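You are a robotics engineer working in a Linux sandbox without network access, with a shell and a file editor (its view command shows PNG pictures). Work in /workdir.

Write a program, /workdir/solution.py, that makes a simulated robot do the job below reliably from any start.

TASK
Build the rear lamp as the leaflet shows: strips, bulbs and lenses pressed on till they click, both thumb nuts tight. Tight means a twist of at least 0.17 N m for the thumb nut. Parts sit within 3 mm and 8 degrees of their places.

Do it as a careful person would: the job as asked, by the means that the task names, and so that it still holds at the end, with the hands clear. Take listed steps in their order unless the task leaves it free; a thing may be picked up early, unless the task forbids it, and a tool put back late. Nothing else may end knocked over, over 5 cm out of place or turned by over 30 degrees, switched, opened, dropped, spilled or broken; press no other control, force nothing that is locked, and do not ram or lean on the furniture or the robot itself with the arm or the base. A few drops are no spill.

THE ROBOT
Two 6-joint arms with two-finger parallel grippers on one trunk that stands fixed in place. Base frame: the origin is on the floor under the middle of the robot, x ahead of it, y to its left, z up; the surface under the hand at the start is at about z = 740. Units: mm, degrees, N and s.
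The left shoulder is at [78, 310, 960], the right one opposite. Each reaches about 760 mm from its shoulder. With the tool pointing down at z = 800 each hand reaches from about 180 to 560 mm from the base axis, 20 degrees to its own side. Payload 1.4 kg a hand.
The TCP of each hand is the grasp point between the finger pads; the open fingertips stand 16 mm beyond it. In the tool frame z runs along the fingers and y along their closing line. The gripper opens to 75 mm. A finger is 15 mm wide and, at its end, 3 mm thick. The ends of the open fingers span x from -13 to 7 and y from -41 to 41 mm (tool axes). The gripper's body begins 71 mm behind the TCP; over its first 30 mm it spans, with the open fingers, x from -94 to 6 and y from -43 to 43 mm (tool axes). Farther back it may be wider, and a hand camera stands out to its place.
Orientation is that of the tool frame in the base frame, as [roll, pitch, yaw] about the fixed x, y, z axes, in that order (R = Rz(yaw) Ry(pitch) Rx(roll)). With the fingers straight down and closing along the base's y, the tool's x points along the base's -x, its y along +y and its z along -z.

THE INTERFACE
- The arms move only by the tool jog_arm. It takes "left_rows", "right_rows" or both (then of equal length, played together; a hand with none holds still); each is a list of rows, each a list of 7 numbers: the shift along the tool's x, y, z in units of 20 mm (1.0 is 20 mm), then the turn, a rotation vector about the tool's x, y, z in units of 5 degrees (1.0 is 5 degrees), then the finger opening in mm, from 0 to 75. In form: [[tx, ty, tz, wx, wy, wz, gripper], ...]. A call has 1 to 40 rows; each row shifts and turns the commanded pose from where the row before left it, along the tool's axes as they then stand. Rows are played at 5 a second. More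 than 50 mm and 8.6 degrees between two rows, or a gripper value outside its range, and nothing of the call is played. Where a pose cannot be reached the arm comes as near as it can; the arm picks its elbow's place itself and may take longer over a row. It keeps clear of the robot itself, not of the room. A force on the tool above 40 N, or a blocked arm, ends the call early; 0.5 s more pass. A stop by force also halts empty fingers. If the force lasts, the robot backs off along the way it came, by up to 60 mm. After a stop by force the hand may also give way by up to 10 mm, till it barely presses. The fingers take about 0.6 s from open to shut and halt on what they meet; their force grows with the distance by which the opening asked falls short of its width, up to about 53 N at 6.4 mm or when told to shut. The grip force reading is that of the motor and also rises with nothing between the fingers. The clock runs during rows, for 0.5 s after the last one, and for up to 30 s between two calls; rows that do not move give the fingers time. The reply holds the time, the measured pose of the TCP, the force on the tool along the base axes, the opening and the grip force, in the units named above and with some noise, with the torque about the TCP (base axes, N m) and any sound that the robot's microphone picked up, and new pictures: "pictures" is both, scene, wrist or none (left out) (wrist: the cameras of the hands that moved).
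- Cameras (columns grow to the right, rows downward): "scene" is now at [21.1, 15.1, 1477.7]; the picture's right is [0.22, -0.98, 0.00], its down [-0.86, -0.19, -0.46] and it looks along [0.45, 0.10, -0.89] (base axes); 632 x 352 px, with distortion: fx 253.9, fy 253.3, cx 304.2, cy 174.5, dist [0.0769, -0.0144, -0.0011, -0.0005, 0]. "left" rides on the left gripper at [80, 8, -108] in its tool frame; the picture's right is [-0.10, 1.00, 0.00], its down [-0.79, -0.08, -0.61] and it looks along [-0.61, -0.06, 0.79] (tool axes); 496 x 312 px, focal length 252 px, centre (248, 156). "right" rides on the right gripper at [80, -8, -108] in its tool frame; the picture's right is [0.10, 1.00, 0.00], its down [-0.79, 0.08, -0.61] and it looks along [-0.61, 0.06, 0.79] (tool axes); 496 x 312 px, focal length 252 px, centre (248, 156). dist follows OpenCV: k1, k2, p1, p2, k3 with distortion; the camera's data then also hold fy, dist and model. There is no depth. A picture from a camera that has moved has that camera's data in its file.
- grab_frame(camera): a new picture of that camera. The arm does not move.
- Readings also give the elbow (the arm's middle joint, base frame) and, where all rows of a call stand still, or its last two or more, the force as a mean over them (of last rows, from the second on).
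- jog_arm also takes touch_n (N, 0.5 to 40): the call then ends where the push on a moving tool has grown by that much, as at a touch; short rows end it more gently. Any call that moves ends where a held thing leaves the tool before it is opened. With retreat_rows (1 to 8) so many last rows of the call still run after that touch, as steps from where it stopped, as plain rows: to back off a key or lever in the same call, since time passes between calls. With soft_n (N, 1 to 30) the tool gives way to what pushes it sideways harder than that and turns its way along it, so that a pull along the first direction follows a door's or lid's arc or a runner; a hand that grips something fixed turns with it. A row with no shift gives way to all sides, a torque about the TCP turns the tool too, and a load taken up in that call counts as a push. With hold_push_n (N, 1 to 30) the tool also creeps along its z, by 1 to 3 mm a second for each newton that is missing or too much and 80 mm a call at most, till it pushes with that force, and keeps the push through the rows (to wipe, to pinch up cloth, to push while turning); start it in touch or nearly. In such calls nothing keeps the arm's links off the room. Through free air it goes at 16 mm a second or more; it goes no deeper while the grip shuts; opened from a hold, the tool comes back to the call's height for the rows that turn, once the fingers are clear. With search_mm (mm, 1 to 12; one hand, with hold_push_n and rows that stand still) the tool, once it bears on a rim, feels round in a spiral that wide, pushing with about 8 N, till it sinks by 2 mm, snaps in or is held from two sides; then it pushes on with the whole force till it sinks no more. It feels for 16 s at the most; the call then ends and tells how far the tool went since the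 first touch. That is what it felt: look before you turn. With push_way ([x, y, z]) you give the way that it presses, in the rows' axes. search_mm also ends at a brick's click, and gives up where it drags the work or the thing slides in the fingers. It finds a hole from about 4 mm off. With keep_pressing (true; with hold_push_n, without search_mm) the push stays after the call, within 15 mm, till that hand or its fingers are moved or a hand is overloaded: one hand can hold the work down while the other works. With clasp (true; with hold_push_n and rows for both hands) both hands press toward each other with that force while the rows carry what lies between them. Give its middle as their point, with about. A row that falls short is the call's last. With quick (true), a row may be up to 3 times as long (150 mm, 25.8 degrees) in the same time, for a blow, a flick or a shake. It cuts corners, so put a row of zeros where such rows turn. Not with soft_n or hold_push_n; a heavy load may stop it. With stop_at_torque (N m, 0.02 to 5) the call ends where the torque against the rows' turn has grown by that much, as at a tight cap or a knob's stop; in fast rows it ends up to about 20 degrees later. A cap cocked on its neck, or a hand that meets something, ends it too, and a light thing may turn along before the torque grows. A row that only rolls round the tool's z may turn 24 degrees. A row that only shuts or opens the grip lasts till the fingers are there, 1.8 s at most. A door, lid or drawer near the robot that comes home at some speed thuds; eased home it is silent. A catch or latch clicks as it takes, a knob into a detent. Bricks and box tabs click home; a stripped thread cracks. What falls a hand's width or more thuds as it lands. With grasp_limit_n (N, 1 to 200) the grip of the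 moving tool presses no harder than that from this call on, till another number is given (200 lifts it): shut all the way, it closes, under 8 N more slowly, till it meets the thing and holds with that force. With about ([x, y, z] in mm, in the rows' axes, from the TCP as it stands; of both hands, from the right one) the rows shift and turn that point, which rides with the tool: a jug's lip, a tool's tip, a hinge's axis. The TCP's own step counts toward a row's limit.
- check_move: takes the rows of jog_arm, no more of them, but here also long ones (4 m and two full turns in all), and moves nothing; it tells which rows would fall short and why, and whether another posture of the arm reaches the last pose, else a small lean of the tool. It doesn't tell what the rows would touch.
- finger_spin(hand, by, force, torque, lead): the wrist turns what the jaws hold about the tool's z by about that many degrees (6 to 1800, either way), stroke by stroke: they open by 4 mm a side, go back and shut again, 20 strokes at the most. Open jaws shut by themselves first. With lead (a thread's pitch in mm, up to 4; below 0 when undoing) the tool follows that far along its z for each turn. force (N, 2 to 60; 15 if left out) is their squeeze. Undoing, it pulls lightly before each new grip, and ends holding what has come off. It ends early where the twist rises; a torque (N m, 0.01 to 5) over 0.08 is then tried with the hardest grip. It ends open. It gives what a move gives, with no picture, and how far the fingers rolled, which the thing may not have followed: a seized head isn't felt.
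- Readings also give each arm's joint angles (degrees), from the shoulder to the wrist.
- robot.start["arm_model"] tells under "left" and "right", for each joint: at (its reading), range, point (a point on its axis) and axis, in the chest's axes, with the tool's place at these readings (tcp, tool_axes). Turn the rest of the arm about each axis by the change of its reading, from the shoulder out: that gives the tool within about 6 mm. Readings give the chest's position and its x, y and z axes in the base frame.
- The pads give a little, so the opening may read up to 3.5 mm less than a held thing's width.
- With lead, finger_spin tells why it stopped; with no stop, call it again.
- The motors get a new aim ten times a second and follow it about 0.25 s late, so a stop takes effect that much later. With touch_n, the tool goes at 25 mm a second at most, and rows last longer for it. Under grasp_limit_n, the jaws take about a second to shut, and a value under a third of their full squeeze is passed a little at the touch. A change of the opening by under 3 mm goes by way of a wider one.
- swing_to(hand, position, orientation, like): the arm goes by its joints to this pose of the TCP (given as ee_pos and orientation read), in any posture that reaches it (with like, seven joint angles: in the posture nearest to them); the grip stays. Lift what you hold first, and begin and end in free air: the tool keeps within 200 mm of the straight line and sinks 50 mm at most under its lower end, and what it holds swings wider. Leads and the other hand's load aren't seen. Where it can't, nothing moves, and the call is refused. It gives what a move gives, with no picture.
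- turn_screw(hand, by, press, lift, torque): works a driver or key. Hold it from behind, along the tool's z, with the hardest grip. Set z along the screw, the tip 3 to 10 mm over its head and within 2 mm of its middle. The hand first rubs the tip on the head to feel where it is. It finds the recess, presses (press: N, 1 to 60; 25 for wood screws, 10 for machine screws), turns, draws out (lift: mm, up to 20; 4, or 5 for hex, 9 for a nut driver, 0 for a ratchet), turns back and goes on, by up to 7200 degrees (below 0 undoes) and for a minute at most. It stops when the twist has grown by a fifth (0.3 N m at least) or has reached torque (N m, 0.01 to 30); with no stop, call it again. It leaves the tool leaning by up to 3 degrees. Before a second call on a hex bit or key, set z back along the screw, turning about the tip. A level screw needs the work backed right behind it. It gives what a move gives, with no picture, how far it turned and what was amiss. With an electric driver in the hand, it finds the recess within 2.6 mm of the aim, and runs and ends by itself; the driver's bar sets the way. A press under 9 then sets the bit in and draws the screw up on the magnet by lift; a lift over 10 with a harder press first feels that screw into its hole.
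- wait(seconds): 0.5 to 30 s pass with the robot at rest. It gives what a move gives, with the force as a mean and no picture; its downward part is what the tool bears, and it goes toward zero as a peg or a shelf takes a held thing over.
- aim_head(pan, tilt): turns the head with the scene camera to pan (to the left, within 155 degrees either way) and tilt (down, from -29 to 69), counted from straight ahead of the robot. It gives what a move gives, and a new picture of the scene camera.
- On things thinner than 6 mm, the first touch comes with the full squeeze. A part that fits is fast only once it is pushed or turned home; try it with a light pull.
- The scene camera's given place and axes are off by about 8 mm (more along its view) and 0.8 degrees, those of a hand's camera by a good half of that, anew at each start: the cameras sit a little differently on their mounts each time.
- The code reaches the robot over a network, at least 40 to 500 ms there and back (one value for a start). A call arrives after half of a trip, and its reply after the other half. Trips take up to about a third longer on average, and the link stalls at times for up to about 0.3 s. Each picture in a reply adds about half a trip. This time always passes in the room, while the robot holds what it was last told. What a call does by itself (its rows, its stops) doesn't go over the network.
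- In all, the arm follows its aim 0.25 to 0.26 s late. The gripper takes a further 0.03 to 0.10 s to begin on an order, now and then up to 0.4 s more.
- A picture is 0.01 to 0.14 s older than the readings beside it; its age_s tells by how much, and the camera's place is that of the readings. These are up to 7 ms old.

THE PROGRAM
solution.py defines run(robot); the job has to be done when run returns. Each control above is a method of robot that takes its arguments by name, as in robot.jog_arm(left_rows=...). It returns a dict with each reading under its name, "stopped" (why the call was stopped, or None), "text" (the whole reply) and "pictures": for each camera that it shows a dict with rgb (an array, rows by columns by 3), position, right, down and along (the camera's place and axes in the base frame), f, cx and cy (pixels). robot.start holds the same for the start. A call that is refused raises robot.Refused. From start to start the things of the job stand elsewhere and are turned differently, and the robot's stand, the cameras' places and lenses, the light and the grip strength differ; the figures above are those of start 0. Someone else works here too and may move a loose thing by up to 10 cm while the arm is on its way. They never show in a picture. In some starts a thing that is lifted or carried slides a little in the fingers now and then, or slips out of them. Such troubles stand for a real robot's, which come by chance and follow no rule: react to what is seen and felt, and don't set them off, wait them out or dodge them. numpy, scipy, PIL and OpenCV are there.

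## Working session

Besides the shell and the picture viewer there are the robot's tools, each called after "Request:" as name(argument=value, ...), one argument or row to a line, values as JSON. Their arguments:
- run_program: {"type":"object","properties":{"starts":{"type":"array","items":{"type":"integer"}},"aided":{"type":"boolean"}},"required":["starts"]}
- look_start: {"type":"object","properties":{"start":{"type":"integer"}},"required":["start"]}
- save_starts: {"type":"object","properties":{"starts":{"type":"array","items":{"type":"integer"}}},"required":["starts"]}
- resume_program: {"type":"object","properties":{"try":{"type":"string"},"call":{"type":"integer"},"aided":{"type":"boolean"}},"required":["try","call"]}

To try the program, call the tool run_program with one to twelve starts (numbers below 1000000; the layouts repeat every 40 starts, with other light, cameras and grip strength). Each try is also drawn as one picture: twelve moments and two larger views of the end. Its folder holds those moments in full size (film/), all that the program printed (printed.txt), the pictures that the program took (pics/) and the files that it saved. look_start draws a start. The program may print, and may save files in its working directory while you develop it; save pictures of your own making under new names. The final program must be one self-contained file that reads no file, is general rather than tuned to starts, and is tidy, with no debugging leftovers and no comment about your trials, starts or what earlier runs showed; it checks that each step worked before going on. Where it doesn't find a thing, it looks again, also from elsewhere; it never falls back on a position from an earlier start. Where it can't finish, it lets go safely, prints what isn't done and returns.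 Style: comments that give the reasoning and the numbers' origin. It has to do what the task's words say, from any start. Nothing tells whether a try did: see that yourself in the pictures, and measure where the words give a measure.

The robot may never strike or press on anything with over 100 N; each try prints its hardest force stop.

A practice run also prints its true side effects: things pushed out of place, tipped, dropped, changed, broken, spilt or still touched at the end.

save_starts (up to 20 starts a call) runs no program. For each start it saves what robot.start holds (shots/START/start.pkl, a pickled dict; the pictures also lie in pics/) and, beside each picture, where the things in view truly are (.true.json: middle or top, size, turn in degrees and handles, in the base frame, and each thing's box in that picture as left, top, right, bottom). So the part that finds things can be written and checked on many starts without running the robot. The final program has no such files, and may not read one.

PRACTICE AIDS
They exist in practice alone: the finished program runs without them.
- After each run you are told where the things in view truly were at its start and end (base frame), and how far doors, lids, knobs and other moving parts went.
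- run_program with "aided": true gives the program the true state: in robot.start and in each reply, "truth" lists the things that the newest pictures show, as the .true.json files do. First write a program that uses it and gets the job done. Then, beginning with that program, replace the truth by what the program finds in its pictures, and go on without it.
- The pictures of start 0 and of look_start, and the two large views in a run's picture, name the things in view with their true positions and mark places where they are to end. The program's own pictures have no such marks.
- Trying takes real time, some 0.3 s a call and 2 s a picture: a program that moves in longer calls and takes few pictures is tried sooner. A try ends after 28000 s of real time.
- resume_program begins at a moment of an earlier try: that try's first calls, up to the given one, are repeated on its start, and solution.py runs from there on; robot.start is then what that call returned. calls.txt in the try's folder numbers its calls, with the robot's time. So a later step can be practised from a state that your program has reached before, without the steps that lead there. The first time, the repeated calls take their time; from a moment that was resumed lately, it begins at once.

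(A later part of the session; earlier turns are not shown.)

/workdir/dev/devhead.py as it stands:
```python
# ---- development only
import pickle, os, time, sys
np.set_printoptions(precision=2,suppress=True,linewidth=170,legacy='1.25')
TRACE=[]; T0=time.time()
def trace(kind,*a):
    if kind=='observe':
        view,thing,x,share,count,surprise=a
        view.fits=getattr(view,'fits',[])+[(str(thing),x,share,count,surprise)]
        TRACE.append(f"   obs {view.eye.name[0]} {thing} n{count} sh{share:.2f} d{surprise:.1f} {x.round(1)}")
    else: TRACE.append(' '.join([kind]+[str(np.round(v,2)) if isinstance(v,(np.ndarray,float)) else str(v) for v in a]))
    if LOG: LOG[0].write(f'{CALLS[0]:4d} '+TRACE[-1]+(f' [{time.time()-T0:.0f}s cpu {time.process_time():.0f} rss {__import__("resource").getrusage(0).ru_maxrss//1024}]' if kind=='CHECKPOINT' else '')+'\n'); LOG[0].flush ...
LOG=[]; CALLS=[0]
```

```bash
cd /workdir; cat src/65_planning.py src/75_search.py; cat exp/base.py
```

```text
# ---------------------------------------------------------------- how to hold a part

PINCH = pose((0, 0, 10))        # the spot between the pads that holds a part: 6 mm from their tips
NIP = pose((3, 0, 14))          # the farthest spot that still holds a part which lies on the table


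class Kind:
    """How a kind of part is handled.

    It is width wide at the points where it is pinched with squeeze, and top high; the
    fingertips stay above foot. On its way to its seat it is free of everything while it is
    more than clear above it, and it has found its way in once it is lower than caught. There
    it is pushed with up to firm, which is about twice what it takes to make it click.
    A turn by turn degrees hinders its way in as much as a shift by 1 mm.
    """

    def __init__(self, width, points, top, foot, squeeze, clear, caught, firm=6, clicks=False, turn=0., tilt=0):
        self.width, self.points, self.top, self.foot, self.squeeze = width, points, top, foot, squeeze
        self.clear, self.caught, self.firm, self.clicks = clear, caught, firm, clicks
        self.turn, self.tilt = turn, tilt
        self.open = min(width + 14, 75)

    def hold(self, point, turn, tilt):
        """The tool's pose in the part's frame."""
        T = tool_pose(point, turn, tilt) @ inv(PINCH)
        return raised(T, max(self.foot - put(T, FINGER[2:5])[:, 2].min(), 0))

    def nip(self, short, turn, tilt):
        """A hold at full stretch, short of the part's middle, and as low as the hand's camera allows."""
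        T = tool_pose((*(-short * along(turn))[:2], 0), turn, tilt) @ inv(NIP)
        body = gripper_balls(0)
        T = raised(T, 2.5 - (put(T, body[:, :3])[:, 2] - body[:, 3]).min())
        return raised(T, max(self.top - 14 - (T @ NIP)[2, 3], 0))

    def straddle(self, hold):
        """How far the fingers have to draw back till they are clear of the part."""
        return min((self.top + 4 - put(hold, (0, 0, 16))[2]) / max(-hold[2, 2], .1), self.width / 2 + 16)


KINDS = {"strip": Kind(24, [(0, 0, 11.5)], 14, 8, 50, clear=4.5, caught=2.5, firm=9, clicks=True, turn=1.3),
         "cup": Kind(43, [(0, 0, 10.5)], 15, 3, 30, clear=9.6, caught=5.5),
         # From a slanting grip the hand's camera sees the bulb's blade.
         "bulb": Kind(17.3, [(0, 0, 25.5)], 34, 17, 40, clear=10, caught=4, firm=14, clicks=True, turn=5, tilt=30),
         "lens": Kind(52, [(0, 0, 27)], 40, 6, 45, clear=17, caught=5, firm=11, clicks=True),
         "bezel": Kind(64, [(-37, 0, 8.5), (37, 0, 8.5)], 9, 2.5, 50, clear=37, caught=4, firm=8, turn=.33),
         "nut": Kind(22.5, [(0, 0, 11.5)], 15, 5, 25, clear=8, caught=3, firm=5)}


def backed(T, by):
    """A tool pose drawn back along the fingers."""
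    return T @ pose((0, 0, -by))


def alike(part, T):
    """The poses in which a part fits a seat at T. A flat one may lean a little: that lengthens the arm's reach."""
    if part.round:
        return [T @ spin(turn) for turn in range(0, 360, 15)]
    angles = [0] if part.kind == "bulb" else [0, -2.5, 2.5, -5, 5]
    return [T @ spin(turn) @ pose(turn=(angle, 0, 0)) for turn in (0, 180) for angle in angles]


def stretch(points, arm):
    """How far points lie from the middle of an arm's reach."""
    return abs(norm((points - shoulder(arm.sign))[..., :2], axis=-1) - 350)


class Planner:
    """Chooses arm and grip for a part, and a spot to regrip it at if one grip won't do."""

    def __init__(self, world, arms, part, but=()):
        self.world, self.arms, self.part, self.kind = world, arms, part, KINDS[part.kind]
        self.rooms = {arm: Room(world, arm, [part, *but], alone=True) for arm in arms}
        self.seatings = {}
        self.wide = 75 if part.kind == "strip" else self.kind.open      # the opening for a grip that slides it
        room = self.rooms[arms[0]]
        self.around = room.frames[1:], room.solids[1:]      # all but the table top

    def effort(self, arm, T, hold, opening, rise, margin=1):
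        """How awkward it is to hold the part at T, to raise it, and to draw the fingers back.

        It is inf if that can't be done.
        """
        tool = T @ hold
        poses = [tool, backed(tool, self.kind.straddle(hold)), raised(tool, rise)]
        slack = least = np.inf
        for T in poses:
            slack = min(slack, arm.slack(T))
            if slack < 1.5 + margin:
                return np.inf
        for T in [*poses, arm.near(backed(tool, 50))]:
            least = min(least, self.rooms[arm].clearance(arm.aim(T), opening, empty=True))
            if least < margin:
                return np.inf
        return abs(arm.aim(tool)[5]) / 90 + 8 / slack + 1 / np.clip(least, .5, 4)

    def grips(self):
        """The tool's possible poses in the part's frame."""
        kind = self.kind
        turns = {"strip": (0, 180), "bezel": np.r_[-45:46:15, 135:226:15]}.get(
            self.part.kind, range(0, 360, 15))
        return [kind.hold(point, turn, tilt) for tilt in ((20, 30, 40, 47) if kind.tilt else (0, 10, 20, 30, 40, 47))
                for point in kind.points for turn in turns]

    def distrust(self, arm, hold):
        """A grip counts as worse the more it slants, and the more it is like one that has failed."""
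        return abs(180 - lean(hold) - self.kind.tilt) / 20 + sum(
            1 + 3 * (norm(gap(hold, failed)[3:]) < 25) for name, failed in self.part.failures if name == arm.name)

    def holds(self, T):
        """Ways to take the part where it lies at T: (effort, arm, hold), the best first."""
        ways = [(self.effort(arm, T, hold, self.kind.open, 5) + self.distrust(arm, hold), arm, hold)
                for hold in self.grips() for arm in self.arms]
        return sorted((way for way in ways if way[0] < np.inf), key=lambda way: way[0])

    def placing(self, arm, hold, poses, rise, margin=1):
        """Of several poses, the one that the part is best brought to in this grip: effort, pose."""
        return min(((self.effort(arm, T, hold, self.kind.width + 8, rise, margin) + lean(T) / 2, T) for T in poses),
                   key=lambda way: way[0])

    def seating(self, arm, hold, seat):
        """The effort of bringing the part to its seat in a grip."""
        # For a round part the turn of the grip makes no difference.
        key = arm, round(lean(hold)) if self.part.round else hold.tobytes()
        if key not in self.seatings:
            effort = self.placing(arm, hold, alike(self.part, seat), self.kind.clear + 5)[0]
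            self.seatings[key] = effort + abs(180 - lean(hold) - self.kind.tilt) / 20
        return self.seatings[key]

    def direct(self, T, seat, worse=1.3):
        """The best grip that takes the part from T to its seat: (effort, arm, hold).

        None if all are so much worse at the seat than the easiest that it is better to regrip.
        """
        easiest = min(self.seating(arm, hold, seat) for hold in self.grips() for arm in self.arms)
        ways = [(effort + self.seating(arm, hold, seat), arm, hold) for effort, arm, hold in self.holds(T)
                if self.seating(arm, hold, seat) < easiest + worse]
        return min(ways, key=lambda way: way[0], default=None)

    def leeway(self, T, brink=-15):
        """How far the part, lying at T, is from other things, and from a line brink beyond the table's edge."""
        outline = put(T, skin(self.part))
        edge = (TABLE_HALF - abs(put(inv(self.world.table.T), outline)[:, :2])).min()
        return min(depth(outline, *self.around).min(), edge + brink)

    def spots(self, seat):
        """Free poses on the table, place by place; first where both the part and its seat are handy."""
        places = grid(range(240, 660, 25), range(-400, 750, 25), [TABLE])
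        free = depth(places + 3 * UP, *self.around).min(0) - self.kind.width / 2
        here = self.part.pose
        giver, taker = (min(self.arms, key=lambda arm: stretch(T[:3, 3], arm)) for T in (here, seat))
        cost = (np.maximum(stretch(places, giver), stretch(places, taker)) - 2 * np.minimum(free, 45)
                + .1 * norm(places - here[:3, 3], axis=1))
        for place in places[free > 14][cost[free > 14].argsort()]:
            poses = [pose(place, (0, 0, turn)) for turn in range(0, 360, 15)]
            yield [T for T in poses if self.leeway(T) > 10]

    def relay(self, ways, seat, suits):
        """A grip out of ways, and a pose on the table that it leads to and that suits."""
        tries = 40
        for poses, _ in zip(self.spots(seat), range(80)):
            for _, arm, hold in ways[:4]:
                efforts = [self.effort(arm, T, hold, self.kind.width + 8, 20) for T in poses]
                for i in np.argsort(efforts)[:1 if self.part.round else 4]:
                    if efforts[i] < np.inf and (tries := tries - 1) > 0 and suits(poses[i]):
                        return arm, hold, poses[i]
        raise Trouble(f"no place found to set the {self.part} down")

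    def first_grip(self, ways, seat):
        """The arm and the grip, out of ways, to pick the part up with, and whether they lead straight to its seat."""
        way = self.direct(self.part.pose, seat)
        if not way:
            try:
                return *self.relay(ways, seat, lambda T: self.direct(T, seat))[:2], False
            except Trouble:
                way = self.direct(self.part.pose, seat, np.inf)
        if not way:
            return *self.relay(ways, seat, lambda T: self.direct(T, seat, np.inf))[:2], False
        return *way[1:], True

    def regripping(self, arm, seat):
        """Where an arm is to set the part down for a better grip."""
        ways = [(0, arm, inv(self.part.T))]
        for suits in (lambda T: self.direct(T, seat), lambda T: self.direct(T, seat, np.inf)):
            with suppress(Trouble):
                return self.relay(ways, seat, suits)[2]
        return self.relay(ways, seat, self.holds)[2]

    def slides(self, arm):
        """Grips that are only good for sliding the part: doubt, hold, and the part's pose once they shut.

        A round part is nipped at full stretch. The bezel is taken by any ring, from any side.
        A strip is taken askew; the jaws turn it square to themselves.
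        """
        kind, T = self.kind, self.part.pose
        if self.part.kind in ROUND:
            outwards = heading(T[:3, 3] - shoulder(arm.sign)) - heading(T[:3, 0])
            for share, aside, tilt in grid((-.05, .05, .12, .19), (0, -10, 10, -25, 25), range(42, 68, 2)):
                hold = kind.nip(share * kind.width, outwards + aside, tilt)
                if (hold @ NIP)[2, 3] < kind.top - 2.5 - .1 * kind.top * (kind.top > 20):
                    yield 15 * share + (hold @ NIP)[2, 3] / kind.top, hold, T
            return
        strip = self.part.kind == "strip"
        for u, skew, tilt in grid((0, -20, 20) if strip else (-37, 37, -111, 111),
                                  (0, -20, 20, -40, 40) + (-56, 56) * strip, (0, 10, 20, 30, 40, 47, 52)):
            turned = pose((u, 0, 0), (0, 0, skew)) @ pose((-u, 0, 0))
            for turn in (0, 180):
                hold = turned @ kind.hold((u, 0, kind.points[0][2]), turn, tilt)
                fingers = put(T @ hold, gripper_balls(75)[:, :3])
                if distance(self.part, fingers).min() > 2.5:
                    yield abs(u) / 100 + abs(skew) / 40 + tilt / 40, hold, T @ turned if strip else T

    def drag(self):
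        """A way to slide the part to where it can be picked up: arm, hold, the pose in it, the goal. Or None."""
        T, kind = self.part.pose, self.kind
        ways = [(doubt + self.effort(arm, T, hold, self.wide, 3, .5) + self.distrust(arm, hold) / 3, arm, hold, gripped)
                for arm in self.arms for doubt, hold, gripped in self.slides(arm)]
        shifts = [far * along(way) for far in (10, 30, 60, 90, 130) for way in range(0, 360, 20)]
        tries = 25
        for effort, arm, hold, gripped in sorted(ways, key=lambda way: way[0])[:12]:
            if effort == np.inf or min(self.leeway(T @ step(gap(T, gripped) * i / 4), 20) for i in range(5)) < 0:
                continue
            held = inv(gripped) @ T @ hold
            for shift in sorted(shifts, key=lambda shift: stretch(T[:3, 3] + shift, arm) + .4 * norm(shift)):
                path = [shifted(gripped, shift * share) for share in np.linspace(1, 0, int(norm(shift) / 12) + 2)[:-1]]
                if (all(self.leeway(P, 0) > min(6, self.leeway(gripped, 0) - 1) for P in path)
                        and all(self.effort(arm, P, held, kind.width + 8, 3, .5) < np.inf for P in path)
                        and (tries := tries - 1) > 0 and len(self.holds(path[0])) > self.part.round):
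                    return arm, hold, gripped, path[0]
        return None


# ---------------------------------------------------------------- finding things

def covers(camera, places):
    """Which places a hand camera shows with room around them, clear of shut fingers and the plate."""
    x, y, z = put(inv(camera), places).T
    ray = camera[:3, 3] - places
    passes = places + ray * (PLATE[:, 2].max() - TABLE) / ray[:, 2:]
    return (well_seen(camera, places, Hand.RANGE - 25) & (abs(x) < .8 * z) & (y > -.48 * z)
            & ((y < -.2 * z) | (abs(x) > .3 * z)) & (abs(passes[:, :2]) > PLATE.max(0)[:2] + 10).any(1))


class Search:
    def head_view(self, pan):
        view = View(self.link.call("aim_head", pan=float(pan), tilt=62)["pictures"]["scene"])
        robot = [PLATE] + [lump for arm in self.arms for lump in arm_lumps(arm.sign, arm.q)]
        view.paint(view.free, [put(inv(view.given), lump) for lump in robot], 0, 2)
        self.world.develop(view, self.head)
        return view

    def overview(self):
        """Finds housing, table and leaflet with the head's camera."""
        world, shape = self.world, SHAPES["housing", None]
        first = self.link.reply["head pan, tilt"][0]
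        for pan in first + np.array([0, 35, -35, 70, -70]):
            view = self.head_view(pan)
            free = world.unhidden(view, None)
            _, T = world.search(view, shape, pose(470 * along(pan) + TABLE * UP), 340, 14, range(0, 180, 6), free)
            score, T = world.search(view, shape, T, 20, 4, range(-8, 9, 2), free)
            if score > .5:
                break
        else:
            raise Trouble("the housing isn't in sight")
        view = self.head_view(heading(T[:3, 3]))
        free = world.unhidden(view, None)
        score, T = world.search(view, shape, T, 24, 3, np.r_[-8:9:2, 172:189:2], free)
        world.housing = world.add("housing", None, T)
        world.observe(view, world.housing, free, T, least=.3)
        # The table lies about as the housing does; its y axis points away from the robot.
        yaw = heading(T[:3, 3]) - 90
        T = pose(T[:3, 3], (0, 0, yaw + wrap(heading(T[:3, 0]) - yaw, 180)))
        # Within an arm's reach, the housing is in the table's near half.
        table, T = world.search(view, SHAPES["table", None], T @ pose((0, 130, 0)), 200, 15, range(-12, 13, 3), free)
        world.table = world.add("table", None, T)
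        world.observe(view, world.table, free, least=.3)
        world.develop(view, self.head)
        leaflet, T = world.search(view, SHAPES["leaflet", None], world.table.T, 300, 10, range(-12, 13, 3), free)
        world.leaflet = world.add("leaflet", None, T)
        world.observe(view, world.leaflet, free, least=.1)
        world.discover(view, "bezel", None)
        trace("overview", score, table, leaflet, [(t.T[:2, 3], heading(t.T[:3, 0])) for t in world.things])

    def glance(self, arm, T):
        """A picture from a tool pose; None if the arm can't get there."""
        self.take_turn(arm)
        if Room(self.world, arm).clearance(arm.aim(T), 15) > 8:
            with suppress(Trouble):
                arm.travel(T, 15, look=True)
                return arm.view()
        return None

    def calibrate(self, arm):
        """Finds the camera's place on the gripper, then the arm's errors from views of the housing."""
        world, housing = self.world, self.world.housing
        self.take_turn(arm)
        views = []
        for opening in (75, 45, 15):    # against the light wall and leaflet the dark fingers show best
            arm.travel(arm.polar(20, 300, 1150, 0, 55), opening, look=True)
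            views.append(arm.view())
        arm.mount, share = arm.find_mount(views)
        trace("mount", arm.mount[:3, 3], share)
        way = housing.T[:3, 3] - shoulder(arm.sign)
        azimuth, radius = heading(way), norm(way[:2])
        for aside, short, z, turn, tilt in ((0, 80, 920, 0, 0), (0, 60, 870, 45, 10), (0, 60, 870, -45, 10),
                                            (15 * arm.sign, 120, 880, 0, 25)):
            # Closer to the arm's foot, a slanting hand would meet it.
            T = arm.near(arm.polar(azimuth + aside, np.clip(radius - short, 200 + 5 * tilt, 400), z, turn, tilt))
            view = self.glance(arm, T) or self.glance(arm, arm.near(raised(shifted(T, 40 * along(azimuth)), 50)))
            if not view:
                continue
            doubt = world.doubt(view, housing)
            if doubt[:2].max() > 8:
                free = world.unhidden(view, housing, [])
                _, T = world.search(view, housing.shape, housing.T, min(4 * doubt[:2].max() + 6, 70), 3,
                                    np.arange(-4, 5) * max(.7 * doubt[5], 1), free)
                world.observe(view, housing, free, T)
            else:
                world.scan(view, thorough=True)
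        trace("errors", arm.error[:9])

    def places(self):
        """Where on the table a part could lie within the arms' reach."""
        world = self.world
        places = put(world.table.T, grid(*(np.arange(12 - half, half, 25) for half in TABLE_HALF), [0]))
        reach = np.min([norm((places - shoulder(arm.sign))[:, :2], axis=1) for arm in self.arms], 0)
        x, y, _ = put(inv(world.leaflet.T), places).T
        return places[(reach < 780) & ((y < 0) | (abs(x) > LEAFLET_HALF[0]))
                      & (distance(world.housing, places + 3 * UP) > 0)]

    def survey(self, arm, places, done, least):
        """Looks these places over, each time from where most of what is still unseen shows.

        It ends when done() or when no view is left that is worth least places.
        """
        self.surveys += 1       # each one looks from somewhat other points
        poses = [arm.polar(azimuth + 4 * (self.surveys % 4), radius, z, turn, tilt) for azimuth, radius, z, turn, tilt in
                 product(range(-105, 121, 15), (240, 330, 420, 490), (930, 870), (-90, -50, 0, 50, 90), (0, 20))]
        sights = np.array([covers(T @ arm.mount, places) for T in poses])
        worth = np.ones(len(places))
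        while not done():
            doubtful = sum(norm(places - thing.T[:3, 3], axis=1) < 25 for thing in self.world.loose() if thing.belief < 2)
            gains = sights @ (worth + 30 * doubtful * worth)
            order = (-gains / [800 + apart(T, arm.pose) for T in poses]).argsort()
            room = Room(self.world, arm, alone=True)
            best = next((i for i in order if gains[i] >= least and arm.slack(poses[i]) > 5
                         and room.clearance(arm.aim(poses[i]), 15) > 30), None)
            if best is None:
                return
            worth[sights[best]] *= .2
            sights[best] = False
            view = self.glance(arm, poses[best])
            if view:
                self.world.scan(view, thorough=True)
            trace("surveyed", gains[best], poses[best][:3, 3])

    def missing(self):
        """The sorts of parts of which too few have been seen twice."""
        things = [(thing.kind, thing.colour) for thing in self.world.things if thing.belief >= 2 or thing.on]
        return [sort for sort, (number, _, _) in EVIDENT.items() if things.count(sort) < number and sort[0] != "rack"]

    def take_stock(self):
        """Calibrates each arm and lets it look over its side of the table."""
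        places = self.places()
        reach = [norm(places - shoulder(arm.sign), axis=1) for arm in self.arms]
        for arm, own, other in zip(self.arms, reach, reach[::-1]):
            self.calibrate(arm)
            self.survey(arm, places[own < other + 40], lambda: not self.missing(), 25)
        for arm in self.arms[::-1]:
            self.survey(arm, places, lambda: not self.missing(), 6)

    def find(self, kind, colour, seat):
        """A loose part of this sort; if none is known, it is sought, first near where one went missing."""
        world = self.world

        def known():
            return [thing for thing in world.loose() if (thing.kind, thing.colour) == (kind, colour)]

        def done():
            return world.count(kind, colour) >= EVIDENT[kind, colour][0]

        places = self.places()
        if not done() and (kind, colour) in world.last_seen:
            spot = world.last_seen.pop((kind, colour))
            for arm in sorted(self.arms, key=lambda arm: norm(spot - shoulder(arm.sign))):
                self.survey(arm, places[norm(places - spot, axis=1) < 140], done, 4)
        for arm in self.arms:
            self.survey(arm, places, known, 3)
        if not known():
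            raise Trouble(f"no {colour or 'more'} {kind} is to be seen")
        return min(known(), key=lambda thing: (thing.belief < 2, apart(thing.T, world.housing.T @ seat)))
def getjob(robot):
    robot=Logged(robot)
    if 'RESUME' in globals():
        job=restore(RESUME,Link(robot)); upgrade(job)
    else: job=Job(robot)
    if 'ONLY' in globals(): job.steps=[STEPS[i] for i in ONLY]
    return job
def upgrade(job):
    on=[t for t in job.world.things if t.on is job.world.housing]
    job.link.caught=sum(KINDS[t.kind].clicks for t in on)
    if not hasattr(job,'tight'):
        job.tight=set(); job.steps=list(STEPS)[len(on):]
        for t in job.world.things: t.misses=[]; t.shape=SHAPES[t.kind,t.colour]
SEATS=STEPS
```

```bash
cd /workdir; cat src/40_filter.py src/30_vision.py; cat exp/e20.py
```

```text
# ---------------------------------------------------------------- what is where
# The arms' readings are off by degrees, and the cameras sit askew. One Kalman filter holds
# these errors together with the poses of all things, so that every look at a thing also
# calibrates the arm that looks.

class Filter:
    def __init__(self):
        self.P = np.zeros((0, 0))
        self.owners = []

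    def add(self, owner, sigmas):
        """Takes up unknowns; the owner's nudge() gets their corrections."""
        owner.slots = len(self.P) + np.arange(len(sigmas))
        self.owners.append(owner)
        self.P = np.pad(self.P, (0, len(sigmas)))
        self.fade(owner.slots, sigmas)

    def fade(self, slots, sigmas, keep=0.):
        """Forgets what is known about some unknowns, but for the share to keep."""
        keep = np.broadcast_to(keep, len(slots))
        self.P[slots] *= keep[:, None]
        self.P[:, slots] *= keep
        self.P[slots, slots] += np.square(sigmas) * (1 - keep ** 2)

    def loosen(self, slots, covariance):
        self.P[np.ix_(slots, slots)] += covariance

    def turn(self, slots, T):
        """Follows a turn of the frame that the six unknowns of a pose are counted in."""
        R = np.kron(np.eye(2), T[:3, :3])
        self.P[slots] = R.T @ self.P[slots]
        self.P[:, slots] = self.P[:, slots] @ R

    def spread(self, slots, A):
        return A @ self.P[np.ix_(slots, slots)] @ A.T

    def update(self, slots, A, prior, x, posterior):
        """A fit has narrowed the quantity A @ unknowns from (0, prior) to (x, posterior)."""
        gain = self.P[:, slots] @ A.T @ np.linalg.inv(prior)
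        self.P -= gain @ (prior - posterior) @ gain.T
        self.P = (self.P + self.P.T) / 2
        change = gain @ x
        for owner in self.owners:
            owner.nudge(change[owner.slots])


class Thing:
    """T is its pose in the frame of what it is on: a hand, the housing, or (None) the room."""

    def __init__(self, kind, colour, T):
        self.kind, self.colour, self.T = kind, colour, T
        self.shape = SHAPES[kind, colour]
        self.on = None
        self.round = kind in ROUND      # a bulb counts as round till its blade has been seen
        self.belief = 0.                # grows with each picture that shows it
        self.failures = []              # the arms and grips with which it went wrong
        self.misses = []                # in this grip: where the tool was when it didn't go in

    @property
    def pose(self):
        return self.on.pose @ self.T if self.on else self.T

    def nudge(self, change):
        self.T = self.T @ step(change)

    def __str__(self):
        return f"{self.colour} {self.kind}" if self.colour else self.kind


class Head:
    """The scene camera. The task gives its error as about 8 mm and 0.8 degrees."""
    SIGMAS = [6, 6, 10, .6, .6, .6]
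    RANGE = 1300

    def __init__(self):
        self.name = "scene"
        self.error = np.zeros(6)
        self.tone = TONE

    def nudge(self, change):
        self.error += change

    def camera(self, view, change=0.):
        return view.given @ step(self.error + change)


class Hand:
    """An arm's errors and its camera."""
    # Offsets of the joints, of the arm's foot and of the tool, and the play of the joints.
    PLAY = [.05, .08, .08, .2, .25, .3]
    SIGMAS = [1.5, 1.5, 1.5, 4, 2.5, 3.5] + [4, 4, 4] + [.8, .8, .8, .3, .3, .3] + PLAY
    RANGE = 450     # at this distance a bulb is 10 pixels wide

    def __init__(self, name):
        self.name = name
        self.sign = 1 if name == "left" else -1
        self.error = np.zeros(len(self.SIGMAS))
        self.tone = TONE
        # The camera's place and axes as the task gives them.
        self.mount = pose((80, 8 * self.sign, -108),
                          rot((0, 0, 5.7 * self.sign)) @ rot((0, -37.6, 0)) @ rot((0, 0, 90)))
        # The joints are off by degrees, yet in the middle of its work the hand is off by
        # a few mm only: there the foot's offset makes up for them.
        middle = np.array([400, 250 * self.sign, 800])
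        q = joints(self.sign, tool_pose(middle))
        self.swing = slopes(lambda d: forward(self.sign, q + d)[:3, 3], 6)

    def nudge(self, change):
        self.error += change

    def true(self, q, change=0.):
        """Where the tool truly is at these joint readings."""
        error = self.error + change
        T = forward(self.sign, q + error[:6] + error[15:]) @ step(error[9:15])
        return shifted(T, error[6:9] - self.swing @ error[:6])

    def aim(self, T):
        """The joint readings at which the tool truly is at T."""
        error = self.error
        T = shifted(T, self.swing @ error[:6] - error[6:9]) @ inv(step(error[9:15]))
        return joints(self.sign, T) - error[:6] - error[15:]

    def slack(self, T):
        """Degrees left to the nearest joint limit at T; both the true joints and their readings must get there."""
        return min(joint_room(self.aim(T)), joint_room(joints(self.sign, T)))

    def camera(self, view, change=0.):
        return self.true(view.joints, change) @ self.mount

    def find_mount(self, views):
        """Finds the camera's place on the gripper from the fingers' outline at several openings."""
        M = inv(self.mount)
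        shapes = [finger_shape(view.opening, self.mount[:3, 3]) for view in views]
        whole = np.pad(np.ones(np.subtract(views[0].free.shape, 4), np.uint8), 2)
        for reaches in ((30, 20, 12, 8), (8, 5, 3), (3, 2, 2)):
            spread, shares = np.diag(np.square([4.5, 4.5, 4.5, .4, .4, .4])), []
            M[:3, :3] = self.mount[:3, :3].T if reaches[0] > 3 else M[:3, :3]
            for view, shape in zip(views, shapes):
                x, after, share, _ = view.fit(shape, M, spread, whole, reaches, 30, 6)
                M, spread = M @ step(x), after if reaches[0] < 30 else spread
                shares.append(share)
        return inv(M), min(shares)


# ---------------------------------------------------------------- pictures

TONE = np.array([.07, -.19])    # the table's colour in an average camera, see find_tints


def ramp(x, low, high):
    return np.clip((x - low) / (high - low), 0, 1)


def blur(image, sigma):
    return cv2.GaussianBlur(image, (0, 0), sigma)


class View:
    """One picture. free marks the pixels that show something else than the gripper."""

    def __init__(self, picture):
        self.rgb = picture["rgb"].astype(np.float32)
        self.focal = np.array([picture["f"], picture.get("fy", picture["f"])])
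        self.centre = np.array([picture["cx"], picture["cy"]]) - .5
        self.distortion = picture.get("dist")
        axes = np.linalg.svd(np.c_[picture["right"], picture["down"], picture["along"]])
        self.given = pose(picture["position"], axes[0] @ axes[2])
        self.free = np.ones(self.rgb.shape[:2], np.uint8)
        smooth = blur(self.rgb, .8)
        self.slope = [cv2.Scharr(smooth, cv2.CV_32F, *d) / 32 for d in ((1, 0), (0, 1))]
        self.tints = {}

    def pixels(self, points):
        u = points[..., :2] / np.maximum(points[..., 2:], 1.)
        if self.distortion is not None:
            k1, k2, p1, p2, k3 = self.distortion
            x, y = u[..., 0], u[..., 1]
            r = np.minimum(x * x + y * y, 3)
            u = np.stack([x * k + 2 * p1 * x * y + p2 * (r + 2 * x * x),
                          y * k + p1 * (r + 2 * y * y) + 2 * p2 * x * y], -1)
        return u * self.focal + self.centre

    @staticmethod
    def sample(image, pixels):
        """The image's values at an array of pixels; zero outside of it."""
        flat = np.clip(pixels.reshape(-1, 2), -9, 9999).astype(np.float32)
        padded = np.resize(flat, (len(flat) // 1024 + 1, 1024, 2))
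        values = cv2.remap(image, padded, None, cv2.INTER_LINEAR)
        return values.reshape(-1, *image.shape[2:])[:len(flat)].reshape(pixels.shape[:-1] + image.shape[2:])

    def paint(self, mask, lumps, value, grow):
        """Draws convex point sets, given in the camera's frame."""
        for lump in lumps:
            front, back = lump[lump[:, 2] > 10, None], lump[lump[:, 2] <= 10]
            if len(front):      # what lies behind the camera is cut off
                cuts = front + (back - front) * (front[..., 2:] - 10) / (front - back)[..., 2:]
                lump = np.vstack([front[:, 0], cuts.reshape(-1, 3)])
                hull = cv2.convexHull(np.round(self.pixels(lump)).astype(np.int32))
                cv2.fillConvexPoly(mask, hull, value)
                cv2.polylines(mask, [hull], True, value, 2 * grow + 1)

    def find_tints(self, bare, tone):
        """Rates each pixel for each colour class, against the bare table around it.

        bare marks where the table may show; tone is the table's (red, blue) over green, as
        logarithms. Ratios of colours don't change in shadows, and the local table colour
        takes out the camera's colour cast. Returns the tone as found in this picture.
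        """
        log = np.log(blur(self.rgb, .8) + 6)
        look = np.dstack([log[..., 0] - log[..., 1], log[..., 2] - log[..., 1], log.mean(2)])
        for reach in (.16, .1, .06, .04):
            table = bare & (norm(look[..., :2] - tone, axis=2) < reach) & (look[..., 2] > 3.9 + 3 * (reach - .04))
            if table.sum() > 1500:
                tone = np.median(look[table][:, :2], 0)
        level = np.median(look[table][:, 2]) if table.sum() > 1500 else 4.8
        sums = np.dstack([look * table[..., None], table]).astype(np.float32)
        sums = cv2.resize(blur(cv2.resize(sums, None, fx=.25, fy=.25, interpolation=cv2.INTER_AREA), 4),
                          table.shape[::-1]) + 1e-3 * np.array([*tone, level, 1], np.float32)
        red, blue, light = np.moveaxis(look - sums[..., :3] / sums[..., 3:], 2, 0)
        coloured = ramp(red, .2, .45)
        yellow = ramp(-blue / np.maximum(red, .1), .35, .65)
        grey = ramp(blue - .3 * red, .025, .085) * (1 - coloured)
        dark = ramp(-light, .45, .8)
        odd = np.maximum(ramp(np.hypot(red, blue), .03, .09), ramp(abs(light), .12, .35))
        self.tints = {"red": coloured * (1 - yellow), "orange": coloured * yellow,
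                      "dark": grey * dark, "white": grey * (1 - dark), "grey": grey, "table": 1 - odd,
                      "bright": grey * ramp(light, .02, .16)}
        return tone

    def outline(self, shape, M, free):
        """A shape's edges in view at pose M in the camera's frame: edges, pixels, outward normals."""
        edges = shape.visible(inv(M)[:3, 3])
        points = put(M, edges[:, :3])
        at = self.pixels(points)
        first, second = edges[:, 3:6], edges[:, 6:9]
        tangent = np.cross(first, second)
        facing = ((inv(M)[:3, 3] - edges[:, :3]) * second).sum(1)[:, None] > 0
        outward = np.where(facing, np.cross(second, tangent), np.cross(tangent, first))
        run, out = (self.pixels(points + .1 * d @ M[:3, :3].T) - at for d in (tangent, outward))
        normals = run[:, ::-1] * (1, -1) / (norm(run, axis=1)[:, None] + 1e-12)
        normals *= np.sign((normals * out).sum(1))[:, None]
        seen = (self.sample(free, at) > 0) & (points[:, 2] > 30)
        return edges[seen], at[seen], normals[seen]

    def contrast(self, pixels, normals, change):
        """The strength of an edge of the expected way and colour at these pixels (edge, trial, 2)."""
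        gx, gy = (self.sample(s, pixels) for s in self.slope)
        nx, ny = normals[:, 0, None, None], normals[:, 1, None, None]
        across, askew = gx * nx + gy * ny, gx * ny - gy * nx
        known = change.any(1)[:, None]
        strength = np.where(known, -(across * change[:, None]).sum(2), norm(across, axis=2))
        return strength - .5 * np.where(known, abs((askew * change[:, None]).sum(2)), norm(askew, axis=2))

    def nearest_edges(self, at, normals, change, reach, least):
        """Looks along each normal for an edge of the picture: its distance, and whether there is one."""
        steps = np.arange(-reach, reach + .01, .5)
        strength = self.contrast(at[:, None] + steps[:, None] * normals[:, None], normals, change)
        before, middle, after = strength[:, :-2], strength[:, 1:-1], strength[:, 2:]
        peak = (middle > before) & (middle >= after) & (middle > least * 1.73)
        best = (peak * np.sqrt(abs(middle)) * np.exp(-.5 * (steps[1:-1] / reach) ** 2)).argmax(1)
        pick = np.arange(len(at)), best
        fine = .25 * (before - after)[pick] / np.minimum((before - 2 * middle + after)[pick], -1e-6)
        return steps[1:-1][best] + fine, peak[pick]

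    def sweep(self, shape, M, prior, free):
        """Slides a shape's outline over all places that the prior allows.

        Returns the step to the best one, and by how many pixels the outline may still be off.
        """
        edges, at, normals = (a[::len(a) // 120 + 1] for a in self.outline(shape, M, free))
        if len(edges) < 8:
            return np.zeros(6), 0
        J = slopes(lambda d: self.pixels(put(M @ step(d), edges[:, :3])), 6)
        G = J.mean(0)
        C = G @ prior @ G.T + .3 * np.eye(2)
        gain = prior @ G.T @ np.linalg.inv(C)
        variances, axes = np.linalg.eigh(C)
        trials = grid(*(np.linspace(-4, 4, 1 + 2 * int(min(4 * v ** .5, 22))) for v in variances), [0])[:, :2]
        trials = trials[norm(trials, axis=1) <= 4]
        steps = (trials * variances ** .5) @ axes.T @ gain.T
        strength = self.contrast(at[:, None] + np.einsum("npk,tk->ntp", J, steps), normals, edges[:, 9:12])
        score = np.average(np.sqrt(np.clip(strength, 0, 16)), 0, edges[:, 13]) - .012 * (trials ** 2).sum(1)
        rest = np.einsum("npk,kl,npl->n", J, prior - gain @ G @ prior, J)
        return steps[score.argmax()], np.sqrt(rest.mean() + max(variances[1] / 200, .3))

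    def fit(self, shape, M, prior, free, reaches=(3, 2, 2), worth=20, least=1.2, start=np.zeros(6)):
        """Moves a shape from pose M till its outline lies on the picture's edges.

        prior is the covariance of that step. Neighbouring edge points err alike, so all
        together count for no more than worth points of 0.3 px each, and a seventh unknown
        lets the whole outline swell or shrink, as blur and sharpening make it do.
        Returns the step, its covariance, the share of the outline found, and its length.
        """
        x = np.r_[start, 0.]
        stiffness = np.diag(np.full(7, 1 / .25 ** 2))
        stiffness[:6, :6] = np.linalg.inv(prior)
        for reach in reaches:
            now = M @ step(x)
            edges, at, normals = self.outline(shape, now, free)
            if len(edges) < 8:
                return np.zeros(6), prior, 0., 0
            distance, found = self.nearest_edges(at, normals, edges[:, 9:12], reach, least)
            J = slopes(lambda d: (self.pixels(put(now @ step(d), edges[:, :3])) * normals).sum(1), 6)
            J = np.c_[J, np.ones(len(J))]
            wanted = distance + J[:, :6] @ x[:6]
            trust = edges[:, 13] * min(1, worth / len(J)) / .3 ** 2
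            for _ in range(4):
                miss = wanted - J @ x
                weight = found * trust / (1 + (3.5 * miss / reach) ** 2) ** 2
                H = stiffness + J.T @ (J * weight[:, None])
                x = np.linalg.solve(H, J.T @ (weight * wanted))
        share = np.average(found & (abs(wanted - J @ x) < .8), weights=np.sqrt(trust))
        return x[:6], np.linalg.inv(H)[:6, :6], share, len(J)

    def match(self, shape, camera, places, yaws, free):
        """How well the colours fit a shape standing at each of many places (1 at best).

        Without yaws the shape is round, and its x axis is turned towards the camera.
        """
        if yaws is None:
            yaws = heading((camera[:3, 3] - places).T)
        c, s = np.cos(np.radians(yaws))[:, None], np.sin(np.radians(yaws))[:, None]
        score, shown = 0., 1.
        for points, weights in shape.probes:
            x, y, z = points.T
            world = np.stack([c * x - s * y, s * x + c * y, z + 0 * c], -1) + places[:, None]
            at = self.pixels(put(inv(camera), world))
            seen = self.sample(free, at) > 0
            value = self.sample(sum(w * self.tints[t] for t, w in weights.items()), at)
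            score = score + (value * seen).sum(1) / np.maximum(seen.sum(1), .4 * len(points))
            shown = np.minimum(shown, seen.mean(1))
        return score * (shown > .15)

def jab2(job,lens,deep,slow=False,off=(0,0)):
    w=job.world; c0=job.link.caught
    if lens not in HOLDS:
        pl=Planner(w,job.arms,lens)
        HOLDS[lens]=min(((pl.effort(a,lens.pose,h,0,25),a,h) for h in [backed(tool_pose((0,0,40),t,0),16) for t in range(0,360,30)] for a in job.arms),key=lambda x:x[0])[1:]
    arm,h=HOLDS[lens]; T=shifted(lens.pose@h,(*off,0))
    arm.travel(raised(T,12),0); c1=job.link.caught
    arm.line(raised(T,-deep),mm=8,still=2,touching=True); a=heard(job); c2=job.link.caught
    arm.line(raised(T,12),mm=3 if slow else 30,still=2,touching=True)
    return job.link.caught<c2, c2-c1, f"{'abcd'[int((lens.T[0,3]+148)//74)]}{'!'*(c1!=c0)}{a}.{heard(job)}"
def run(robot):
    job=getjob(robot); w=job.world; t0=time.time(); job.link.caught-=4
    L=sorted(w.mounted('lens'),key=lambda l:l.T[0,3]); N=w.mounted('nut'); rng=np.random.default_rng(0)
    nudge(job,N[0],-17); nudge(job,N[1],-15); nudge(job,N[0],3); nudge(job,N[1],3)
    for level in range(8):
        doubt={l:1. for l in L}; out=[f'n{job.popped()}']
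        for k in range(14):
            if job.popped()<=0: break
            l=max(L,key=doubt.get); n=job.popped()
            failed,gained,text=jab2(job,l,(4.5,8)[k%2],slow=level%2,off=rng.uniform(-8,8,2)); out.append(text)
            own=(gained>0)-failed
            doubt[l]=.9*max(doubt[l],.6) if failed else 0
            if n-job.popped()<own or (not gained and not failed):
                for o in L:
                    if o is not l: doubt[o]+=.4 if n-job.popped()<own else .05
        print(level,' '.join(out),'popped',job.popped(),f'{time.time()-t0:.0f}s')
        if time.time()-t0>480: break
        nudge(job,N[level%2],1.5)
```

```bash
cd /workdir; ls runs | tail -22; ls runs/037_start46 | head -30; cat dev/build.py; cat dev/devlib.py 2>/dev/null | head -120; ls dev exp; cat exp/e19.py | head -50
```

```text
033_start147
033_start148
033_start156
033_start46
034_start130
035_start130
036_start0
037_start123
037_start124
037_start127
037_start145
037_start147
037_start148
037_start156
037_start172
037_start181
037_start46
038_start46
039_start46
040_start46
041_start46
042_start46
calls.txt
ck_116.pkl
ck_128.pkl
ck_136.pkl
ck_150.pkl
ck_173.pkl
ck_186.pkl
ck_195.pkl
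ck_206.pkl
ck_215.pkl
ck_226.pkl
ck_255.pkl
ck_266.pkl
ck_276.pkl
ck_288.pkl
ck_296.pkl
ck_310.pkl
ck_335.pkl
ck_35.pkl
ck_351.pkl
ck_364.pkl
ck_372.pkl
ck_385.pkl
ck_393.pkl
ck_407.pkl
ck_415.pkl
ck_437.pkl
ck_44.pkl
ck_445.pkl
ck_500.pkl
import sys,glob
parts=[open(f).read() for f in sorted(glob.glob('/workdir/src/[0-9]*.py'))]
extra=[open(f'/workdir/{f}').read() for f in ['dev/devhead.py','dev/devtail.py']+[a for a in sys.argv[1:] if a.endswith('.py')]]
sets='\n'.join(a for a in sys.argv[1:] if '=' in a)
src=''.join(parts)+'\n'+'\n'.join(extra)+'\n'+sets+'\n'
compile(src,'solution.py','exec'); open('/workdir/solution.py','w').write(src); print('built',src.count('\n'))
dev:
arm0.py
ba.pkl
ba.py
ba2.pkl
ba2.py
base0.py
blades.pkl
build.py
bundle.py
cal1.py
cal6.pkl
common.py
cu.py
cu2.py
devhead.py
devtail.py
ed.py
ev.sh
fake.py
fing.py
fing0.pkl
fing1.pkl
fing2.py
geo0.py
hM.pkl
hM2.pkl
kin0.py
layouts.pkl
ld.py
logwrap.py
map.py
mock.py
mont.py
obs6.pkl
off.py
ortho.py
ov.py
reach.py
replay.py
snd.py
sol.py
st.py
t1.py
t10.py
t11.py
t12.py
t13.py
t14.py
t15.py
t16.py
t17.py
t18.py
t18h.py
t19.py
t2.py
t20.py
t21.py
t22.py
t23.py
t24.py
t25.py
t26.py
t27.py
t28.py
t29.py
t3.py
t30.py
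t31.py
t32.py
t33.py
t34.py
t35.py
t36.py
t37.py
t38.py
t39.py
t4.py
t40.py
t41.py
t42.py
t43.py
t44.py
t45.py
t46.py
t47.py
t48.py
t49.py
t5.py
t50.py
t51.py
t52.py
t53.py
t54.py
t55.py
t56.py
t57.py
t58.py
t6.py
t60.py
t61.py
t62.py
t63.py
t64.py
t7.py
t70.py
t71.py
t72.py
t73.py
t74.py
t8.py
t9.py
tmp.py
tr.sh

exp:
base.py
e1.py
e10.py
e11.py
e12.py
e13.py
e14.py
e15.py
e16.py
e17.py
e18.py
e19.py
e2.py
e20.py
e3.py
e4.py
e5.py
e6.py
e7.py
e8.py
e9.py
lib16.py
lib19.py
def run(robot):
    job=getjob(robot); w=job.world; t0=time.time(); job.link.caught-=4
    L=sorted(w.mounted('lens'),key=lambda l:l.T[0,3]); N=w.mounted('nut')
    for level in range(5):
        for n in N: nudge(job,n,-5)
        print(level,' '.join(jab(job,l) for l in L),'popped',job.popped(),f'{time.time()-t0:.0f}s')
        if job.popped()<=0 or time.time()-t0>500: break
    for n in N: nudge(job,n,3)
    print('up',job.popped(),' '.join(jab(job,l) for l in L),'popped',job.popped(),f'{time.time()-t0:.0f}s')
```

```bash
cd /workdir; cat dev/devhead.py dev/devtail.py; cat exp/lib19.py; ls runs/037_start46 | tail -12; ls runs/042_start46; cat runs/042_start46/printed.txt | tail -30; cat dev/ed.py
```

```text
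# ---- development only
import pickle, os, time, sys
np.set_printoptions(precision=2,suppress=True,linewidth=170,legacy='1.25')
TRACE=[]; T0=time.time()
def trace(kind,*a):
    if kind=='observe':
        view,thing,x,share,count,surprise=a
        view.fits=getattr(view,'fits',[])+[(str(thing),x,share,count,surprise)]
        TRACE.append(f"   obs {view.eye.name[0]} {thing} n{count} sh{share:.2f} d{surprise:.1f} {x.round(1)}")
    else: TRACE.append(' '.join([kind]+[str(np.round(v,2)) if isinstance(v,(np.ndarray,float)) else str(v) for v in a]))
    if LOG: LOG[0].write(f'{CALLS[0]:4d} '+TRACE[-1]+(f' [{time.time()-T0:.0f}s cpu {time.process_time():.0f} rss {__import__("resource").getrusage(0).ru_maxrss//1024}]' if kind=='CHECKPOINT' else '')+'\n'); LOG[0].flush()
LOG=[]; CALLS=[0]
# ---- development only: logging and checkpoints
class Logged:
    def __init__(s,robot):
        s._r=robot; s.start=robot.start; s.Refused=robot.Refused
        s._f=open('log.pkl','wb'); s._put('start',{},robot.start); LOG.append(open('trace.txt','w'))
    def _put(s,name,kw,r):
        pickle.dump((CALLS[0],name,kw,r),s._f); s._f.flush()
    def __getattr__(s,name):
        fn=getattr(s._r,name)
        def call(**kw):
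            r=fn(**kw); CALLS[0]+=1; s._put(name,kw,r)
            odd=[l for l in r['text'].split('\n') if not l.startswith(('left_','right_','chest','head','t:','stops so far','hardest press')) and 'allow a turn' not in l]
            side='right' if 'right_rows' in kw or kw.get('hand')=='right' else 'left'
            opts={k:(round(v,2) if isinstance(v,float) else v) for k,v in kw.items() if not k.endswith('rows') and k!='pictures'}
            trace(f"{name} {side[0]} {len(kw.get(side+'_rows',[]))} {opts or ''} t={r.get('t')} p={r.get(side+'_ee_pos')} F={r.get(side+'_mean force',r.get(side+'_force'))} Mz={(r.get(side+'_wrist_torque') or [0,0,0])[2]} o={r.get(side+'_opening')} g={r.get(side+'_grip_force')}",*odd)
            return r
        return call
class _P(pickle.Pickler):
    def persistent_id(s,o):
        if isinstance(o,type) and globals().get(o.__name__) is o: return ('c',o.__name__)
        if isinstance(o,Shape):
            for k,v in SHAPES.items():
                if v is o: return ('s',k)
        if isinstance(o,Link): return ('l',)
        if isinstance(o,View): return ('v',)
class _U(pickle.Unpickler):
    def persistent_load(s,p): return globals()[p[1]] if p[0]=='c' else SHAPES[p[1]] if p[0]=='s' else s.link if p[0]=='l' else None
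def checkpoint(job,name=''):
    with open(f'ck_{CALLS[0]}.pkl','wb') as f: _P(f).dump(job)
    trace('CHECKPOINT',name)
def restore(path,link):
    with open(path,'rb') as f:
        u=_U(f); u.link=link; CALLS[0]=int(path.split('_')[-1][:-4]); return u.load()
def true_pose(t):
    return pose((*t['centre'][:2],t['centre'][2]-t['size'][2]/2),(0,0,t['yaw']))
def compare(job,part,seat):
    """estimated against true pose of a held part, relative to its seat"""
    checkpoint(job,f'{part} over')
    tr=job.link.reply.get('truth') or []
    H=[t for t in tr if t['name']=='lamp housing']
    if H: job.trueH=pose((*H[0]['centre'][:2],TABLE),(0,0,H[0]['yaw']))
    if not hasattr(job,'trueH'): return
    H=job.trueH
    if abs(wrap(heading(H[:3,0])-heading(job.world.housing.T[:3,0])))>90: H=H@spin(180)
    E=inv(job.world.housing.T)@part.pose
    C=[inv(H)@true_pose(t) for t in tr if t['name'].endswith(part.kind)]
    if not C: return
    T=min(C,key=lambda T:norm(T[:3,3]-E[:3,3])); mid=put(E,(0,0,KINDS[part.kind].top/2))-UP*KINDS[part.kind].top/2
    if norm(T[:3,3]-E[:3,3])<20: trace('COMPARE',str(part),mid-T[:3,3],0. if part.round else wrap(heading(E[:3,0])-heading(T[:3,0]),180))
def nutyaw(job,nut):
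    tr=job.link.reply.get('truth') or []
    N=[t['yaw'] for t in tr if 'nut' in t['name'] and norm(np.array(t['centre'][:2])-nut.pose[:2,3])<15]
    return N[0] if N else None
STROKES={}; HOLDS={}
def nudge(job,nut,by,show=True):
    """turns a nut by about this true angle; + tightens"""
    kind,housing=KINDS['nut'],job.world.housing
    seat=min(NUT_SEATS,key=lambda s:apart(s,nut.T))
    if nut not in STROKES: STROKES[nut]=job.stroke(nut,seat)
    arm,holds=STROKES[nut]; T=housing.T@seat; h=holds[len(holds)//2]
    arm.travel(arm.near(backed(T@h,40)),kind.width+8,look=True); job.look(arm,nut); T=housing.T@seat
    arm.line(T@h,mm=8,still=2,look=True); y0=y=nutyaw(job,nut); out=[]
    arm.play([],0,still=2,grasp_limit_n=45); out.append(heard(job)); a=0
    for i in range(30):
        left=by-wrap(y0-y)
        if left*np.sign(by)<.6: break
        a+=np.sign(by)*np.clip(abs(left)+(3 if i==0 else 0),2,12)
        arm.play([arm.aim(T@spin(-a)@h)] if abs(left)<5 else between(arm.sign,arm.sent,arm.aim(T@spin(-a)@h),20,6),still=2,touching=True,look=True)
        y=nutyaw(job,nut); out.append(f"{arm.reading('wrist_torque')[2]*100:.0f}{heard(job)}")
    job.ease(arm); arm.play([],30.5,still=2,touching=True); out.append(heard(job)); arm.line(arm.near(backed(arm.pose,45)),mm=10,look=True); job.look(arm,nut)
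    if show: print(f' nut {seat[0,3]:.0f}: {y0:.0f}->{nutyaw(job,nut):.0f}',' '.join(o for o in out if o))
def jab(job,lens,deep=4.5):
    w=job.world; c0=job.link.caught
    if lens not in HOLDS:
        pl=Planner(w,job.arms,lens)
        HOLDS[lens]=min(((pl.effort(a,lens.pose,h,0,25),a,h) for h in [backed(tool_pose((0,0,40),t,0),16) for t in range(0,360,30)] for a in job.arms),key=lambda x:x[0])[1:]
    arm,h=HOLDS[lens]; T=lens.pose@h
    arm.travel(raised(T,12),0)
    arm.line(raised(T,-deep),mm=6,still=2,touching=True); a=heard(job)+f'{arm.push:.0f}'
    arm.line(raised(T,12),mm=10,still=2,touching=True)
    return f'{lens.colour[0]}:{a}{heard(job)}'
ck_61.pkl
ck_71.pkl
ck_717.pkl
ck_79.pkl
ck_91.pkl
film
film.png
log.pkl
pics
printed.txt
solution.py
trace.txt
calls.txt
film
film.png
log.pkl
pics
printed.txt
solution.py
trace.txt
 nut -175: -115->-98 -30 -19
 nut 175: -130->-115 -26 -15
 nut -175: -98->-101 24
 nut 175: -115->-119 26
0 n4 aS.P bS.P cSS.PP dS.P aS. bS. cS. dS. popped 0 221s
 nut -175: -101->-104 27
1 n0 popped 0 249s
 nut 175: -119->-121 25
2 n0 popped 0 277s
 nut -175: -104->-105 28
3 n0 popped 0 304s
 nut 175: -121->-123 29
4 n0 popped 0 331s
 nut -175: -105->-107 31
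5 n0 popped 0 362s
 nut 175: -123->-125 30
6 n0 popped 0 391s
 nut -175: -107->-109 37
7 n0 popped 0 412s
 nut 175: -125->-127 26
def sub(f,a,b,n=1):
    f='/workdir/src/'+f if '/' not in f else f
    s=open(f).read(); assert s.count(a)>=1,(f,a); open(f,'w').write(s.replace(a,b,n))
def cut(f,a,b,new):
    """replace from the text a up to (not including) the text b"""
    f='/workdir/src/'+f if '/' not in f else f
    s=open(f).read(); i=s.index(a); j=s.index(b,i) if b else len(s); open(f,'w').write(s[:i]+new+s[j:])
```

```bash
cd /workdir; cat dev/tr.sh; W=160 dev/tr.sh 037 46 430 720 'twist|nut|run down|stroke' | head -120
```

```text
#!/bin/bash
# tr.sh RUN START FROM TO [grep pattern]
awk -v a=$3 -v b=$4 '$1>=a && $1<=b' runs/$(printf %03d $1)_start$2/trace.txt | grep -E "${5:-.}" | sed -E 's/ (Mz|g)=[-0-9.]+//g; s/jog_arm //; s/ +/ /g' | cut -c1-${W:-200}awk: fatal: cannot open file `runs/031_start46/trace.txt' for reading: No such file or directory
```

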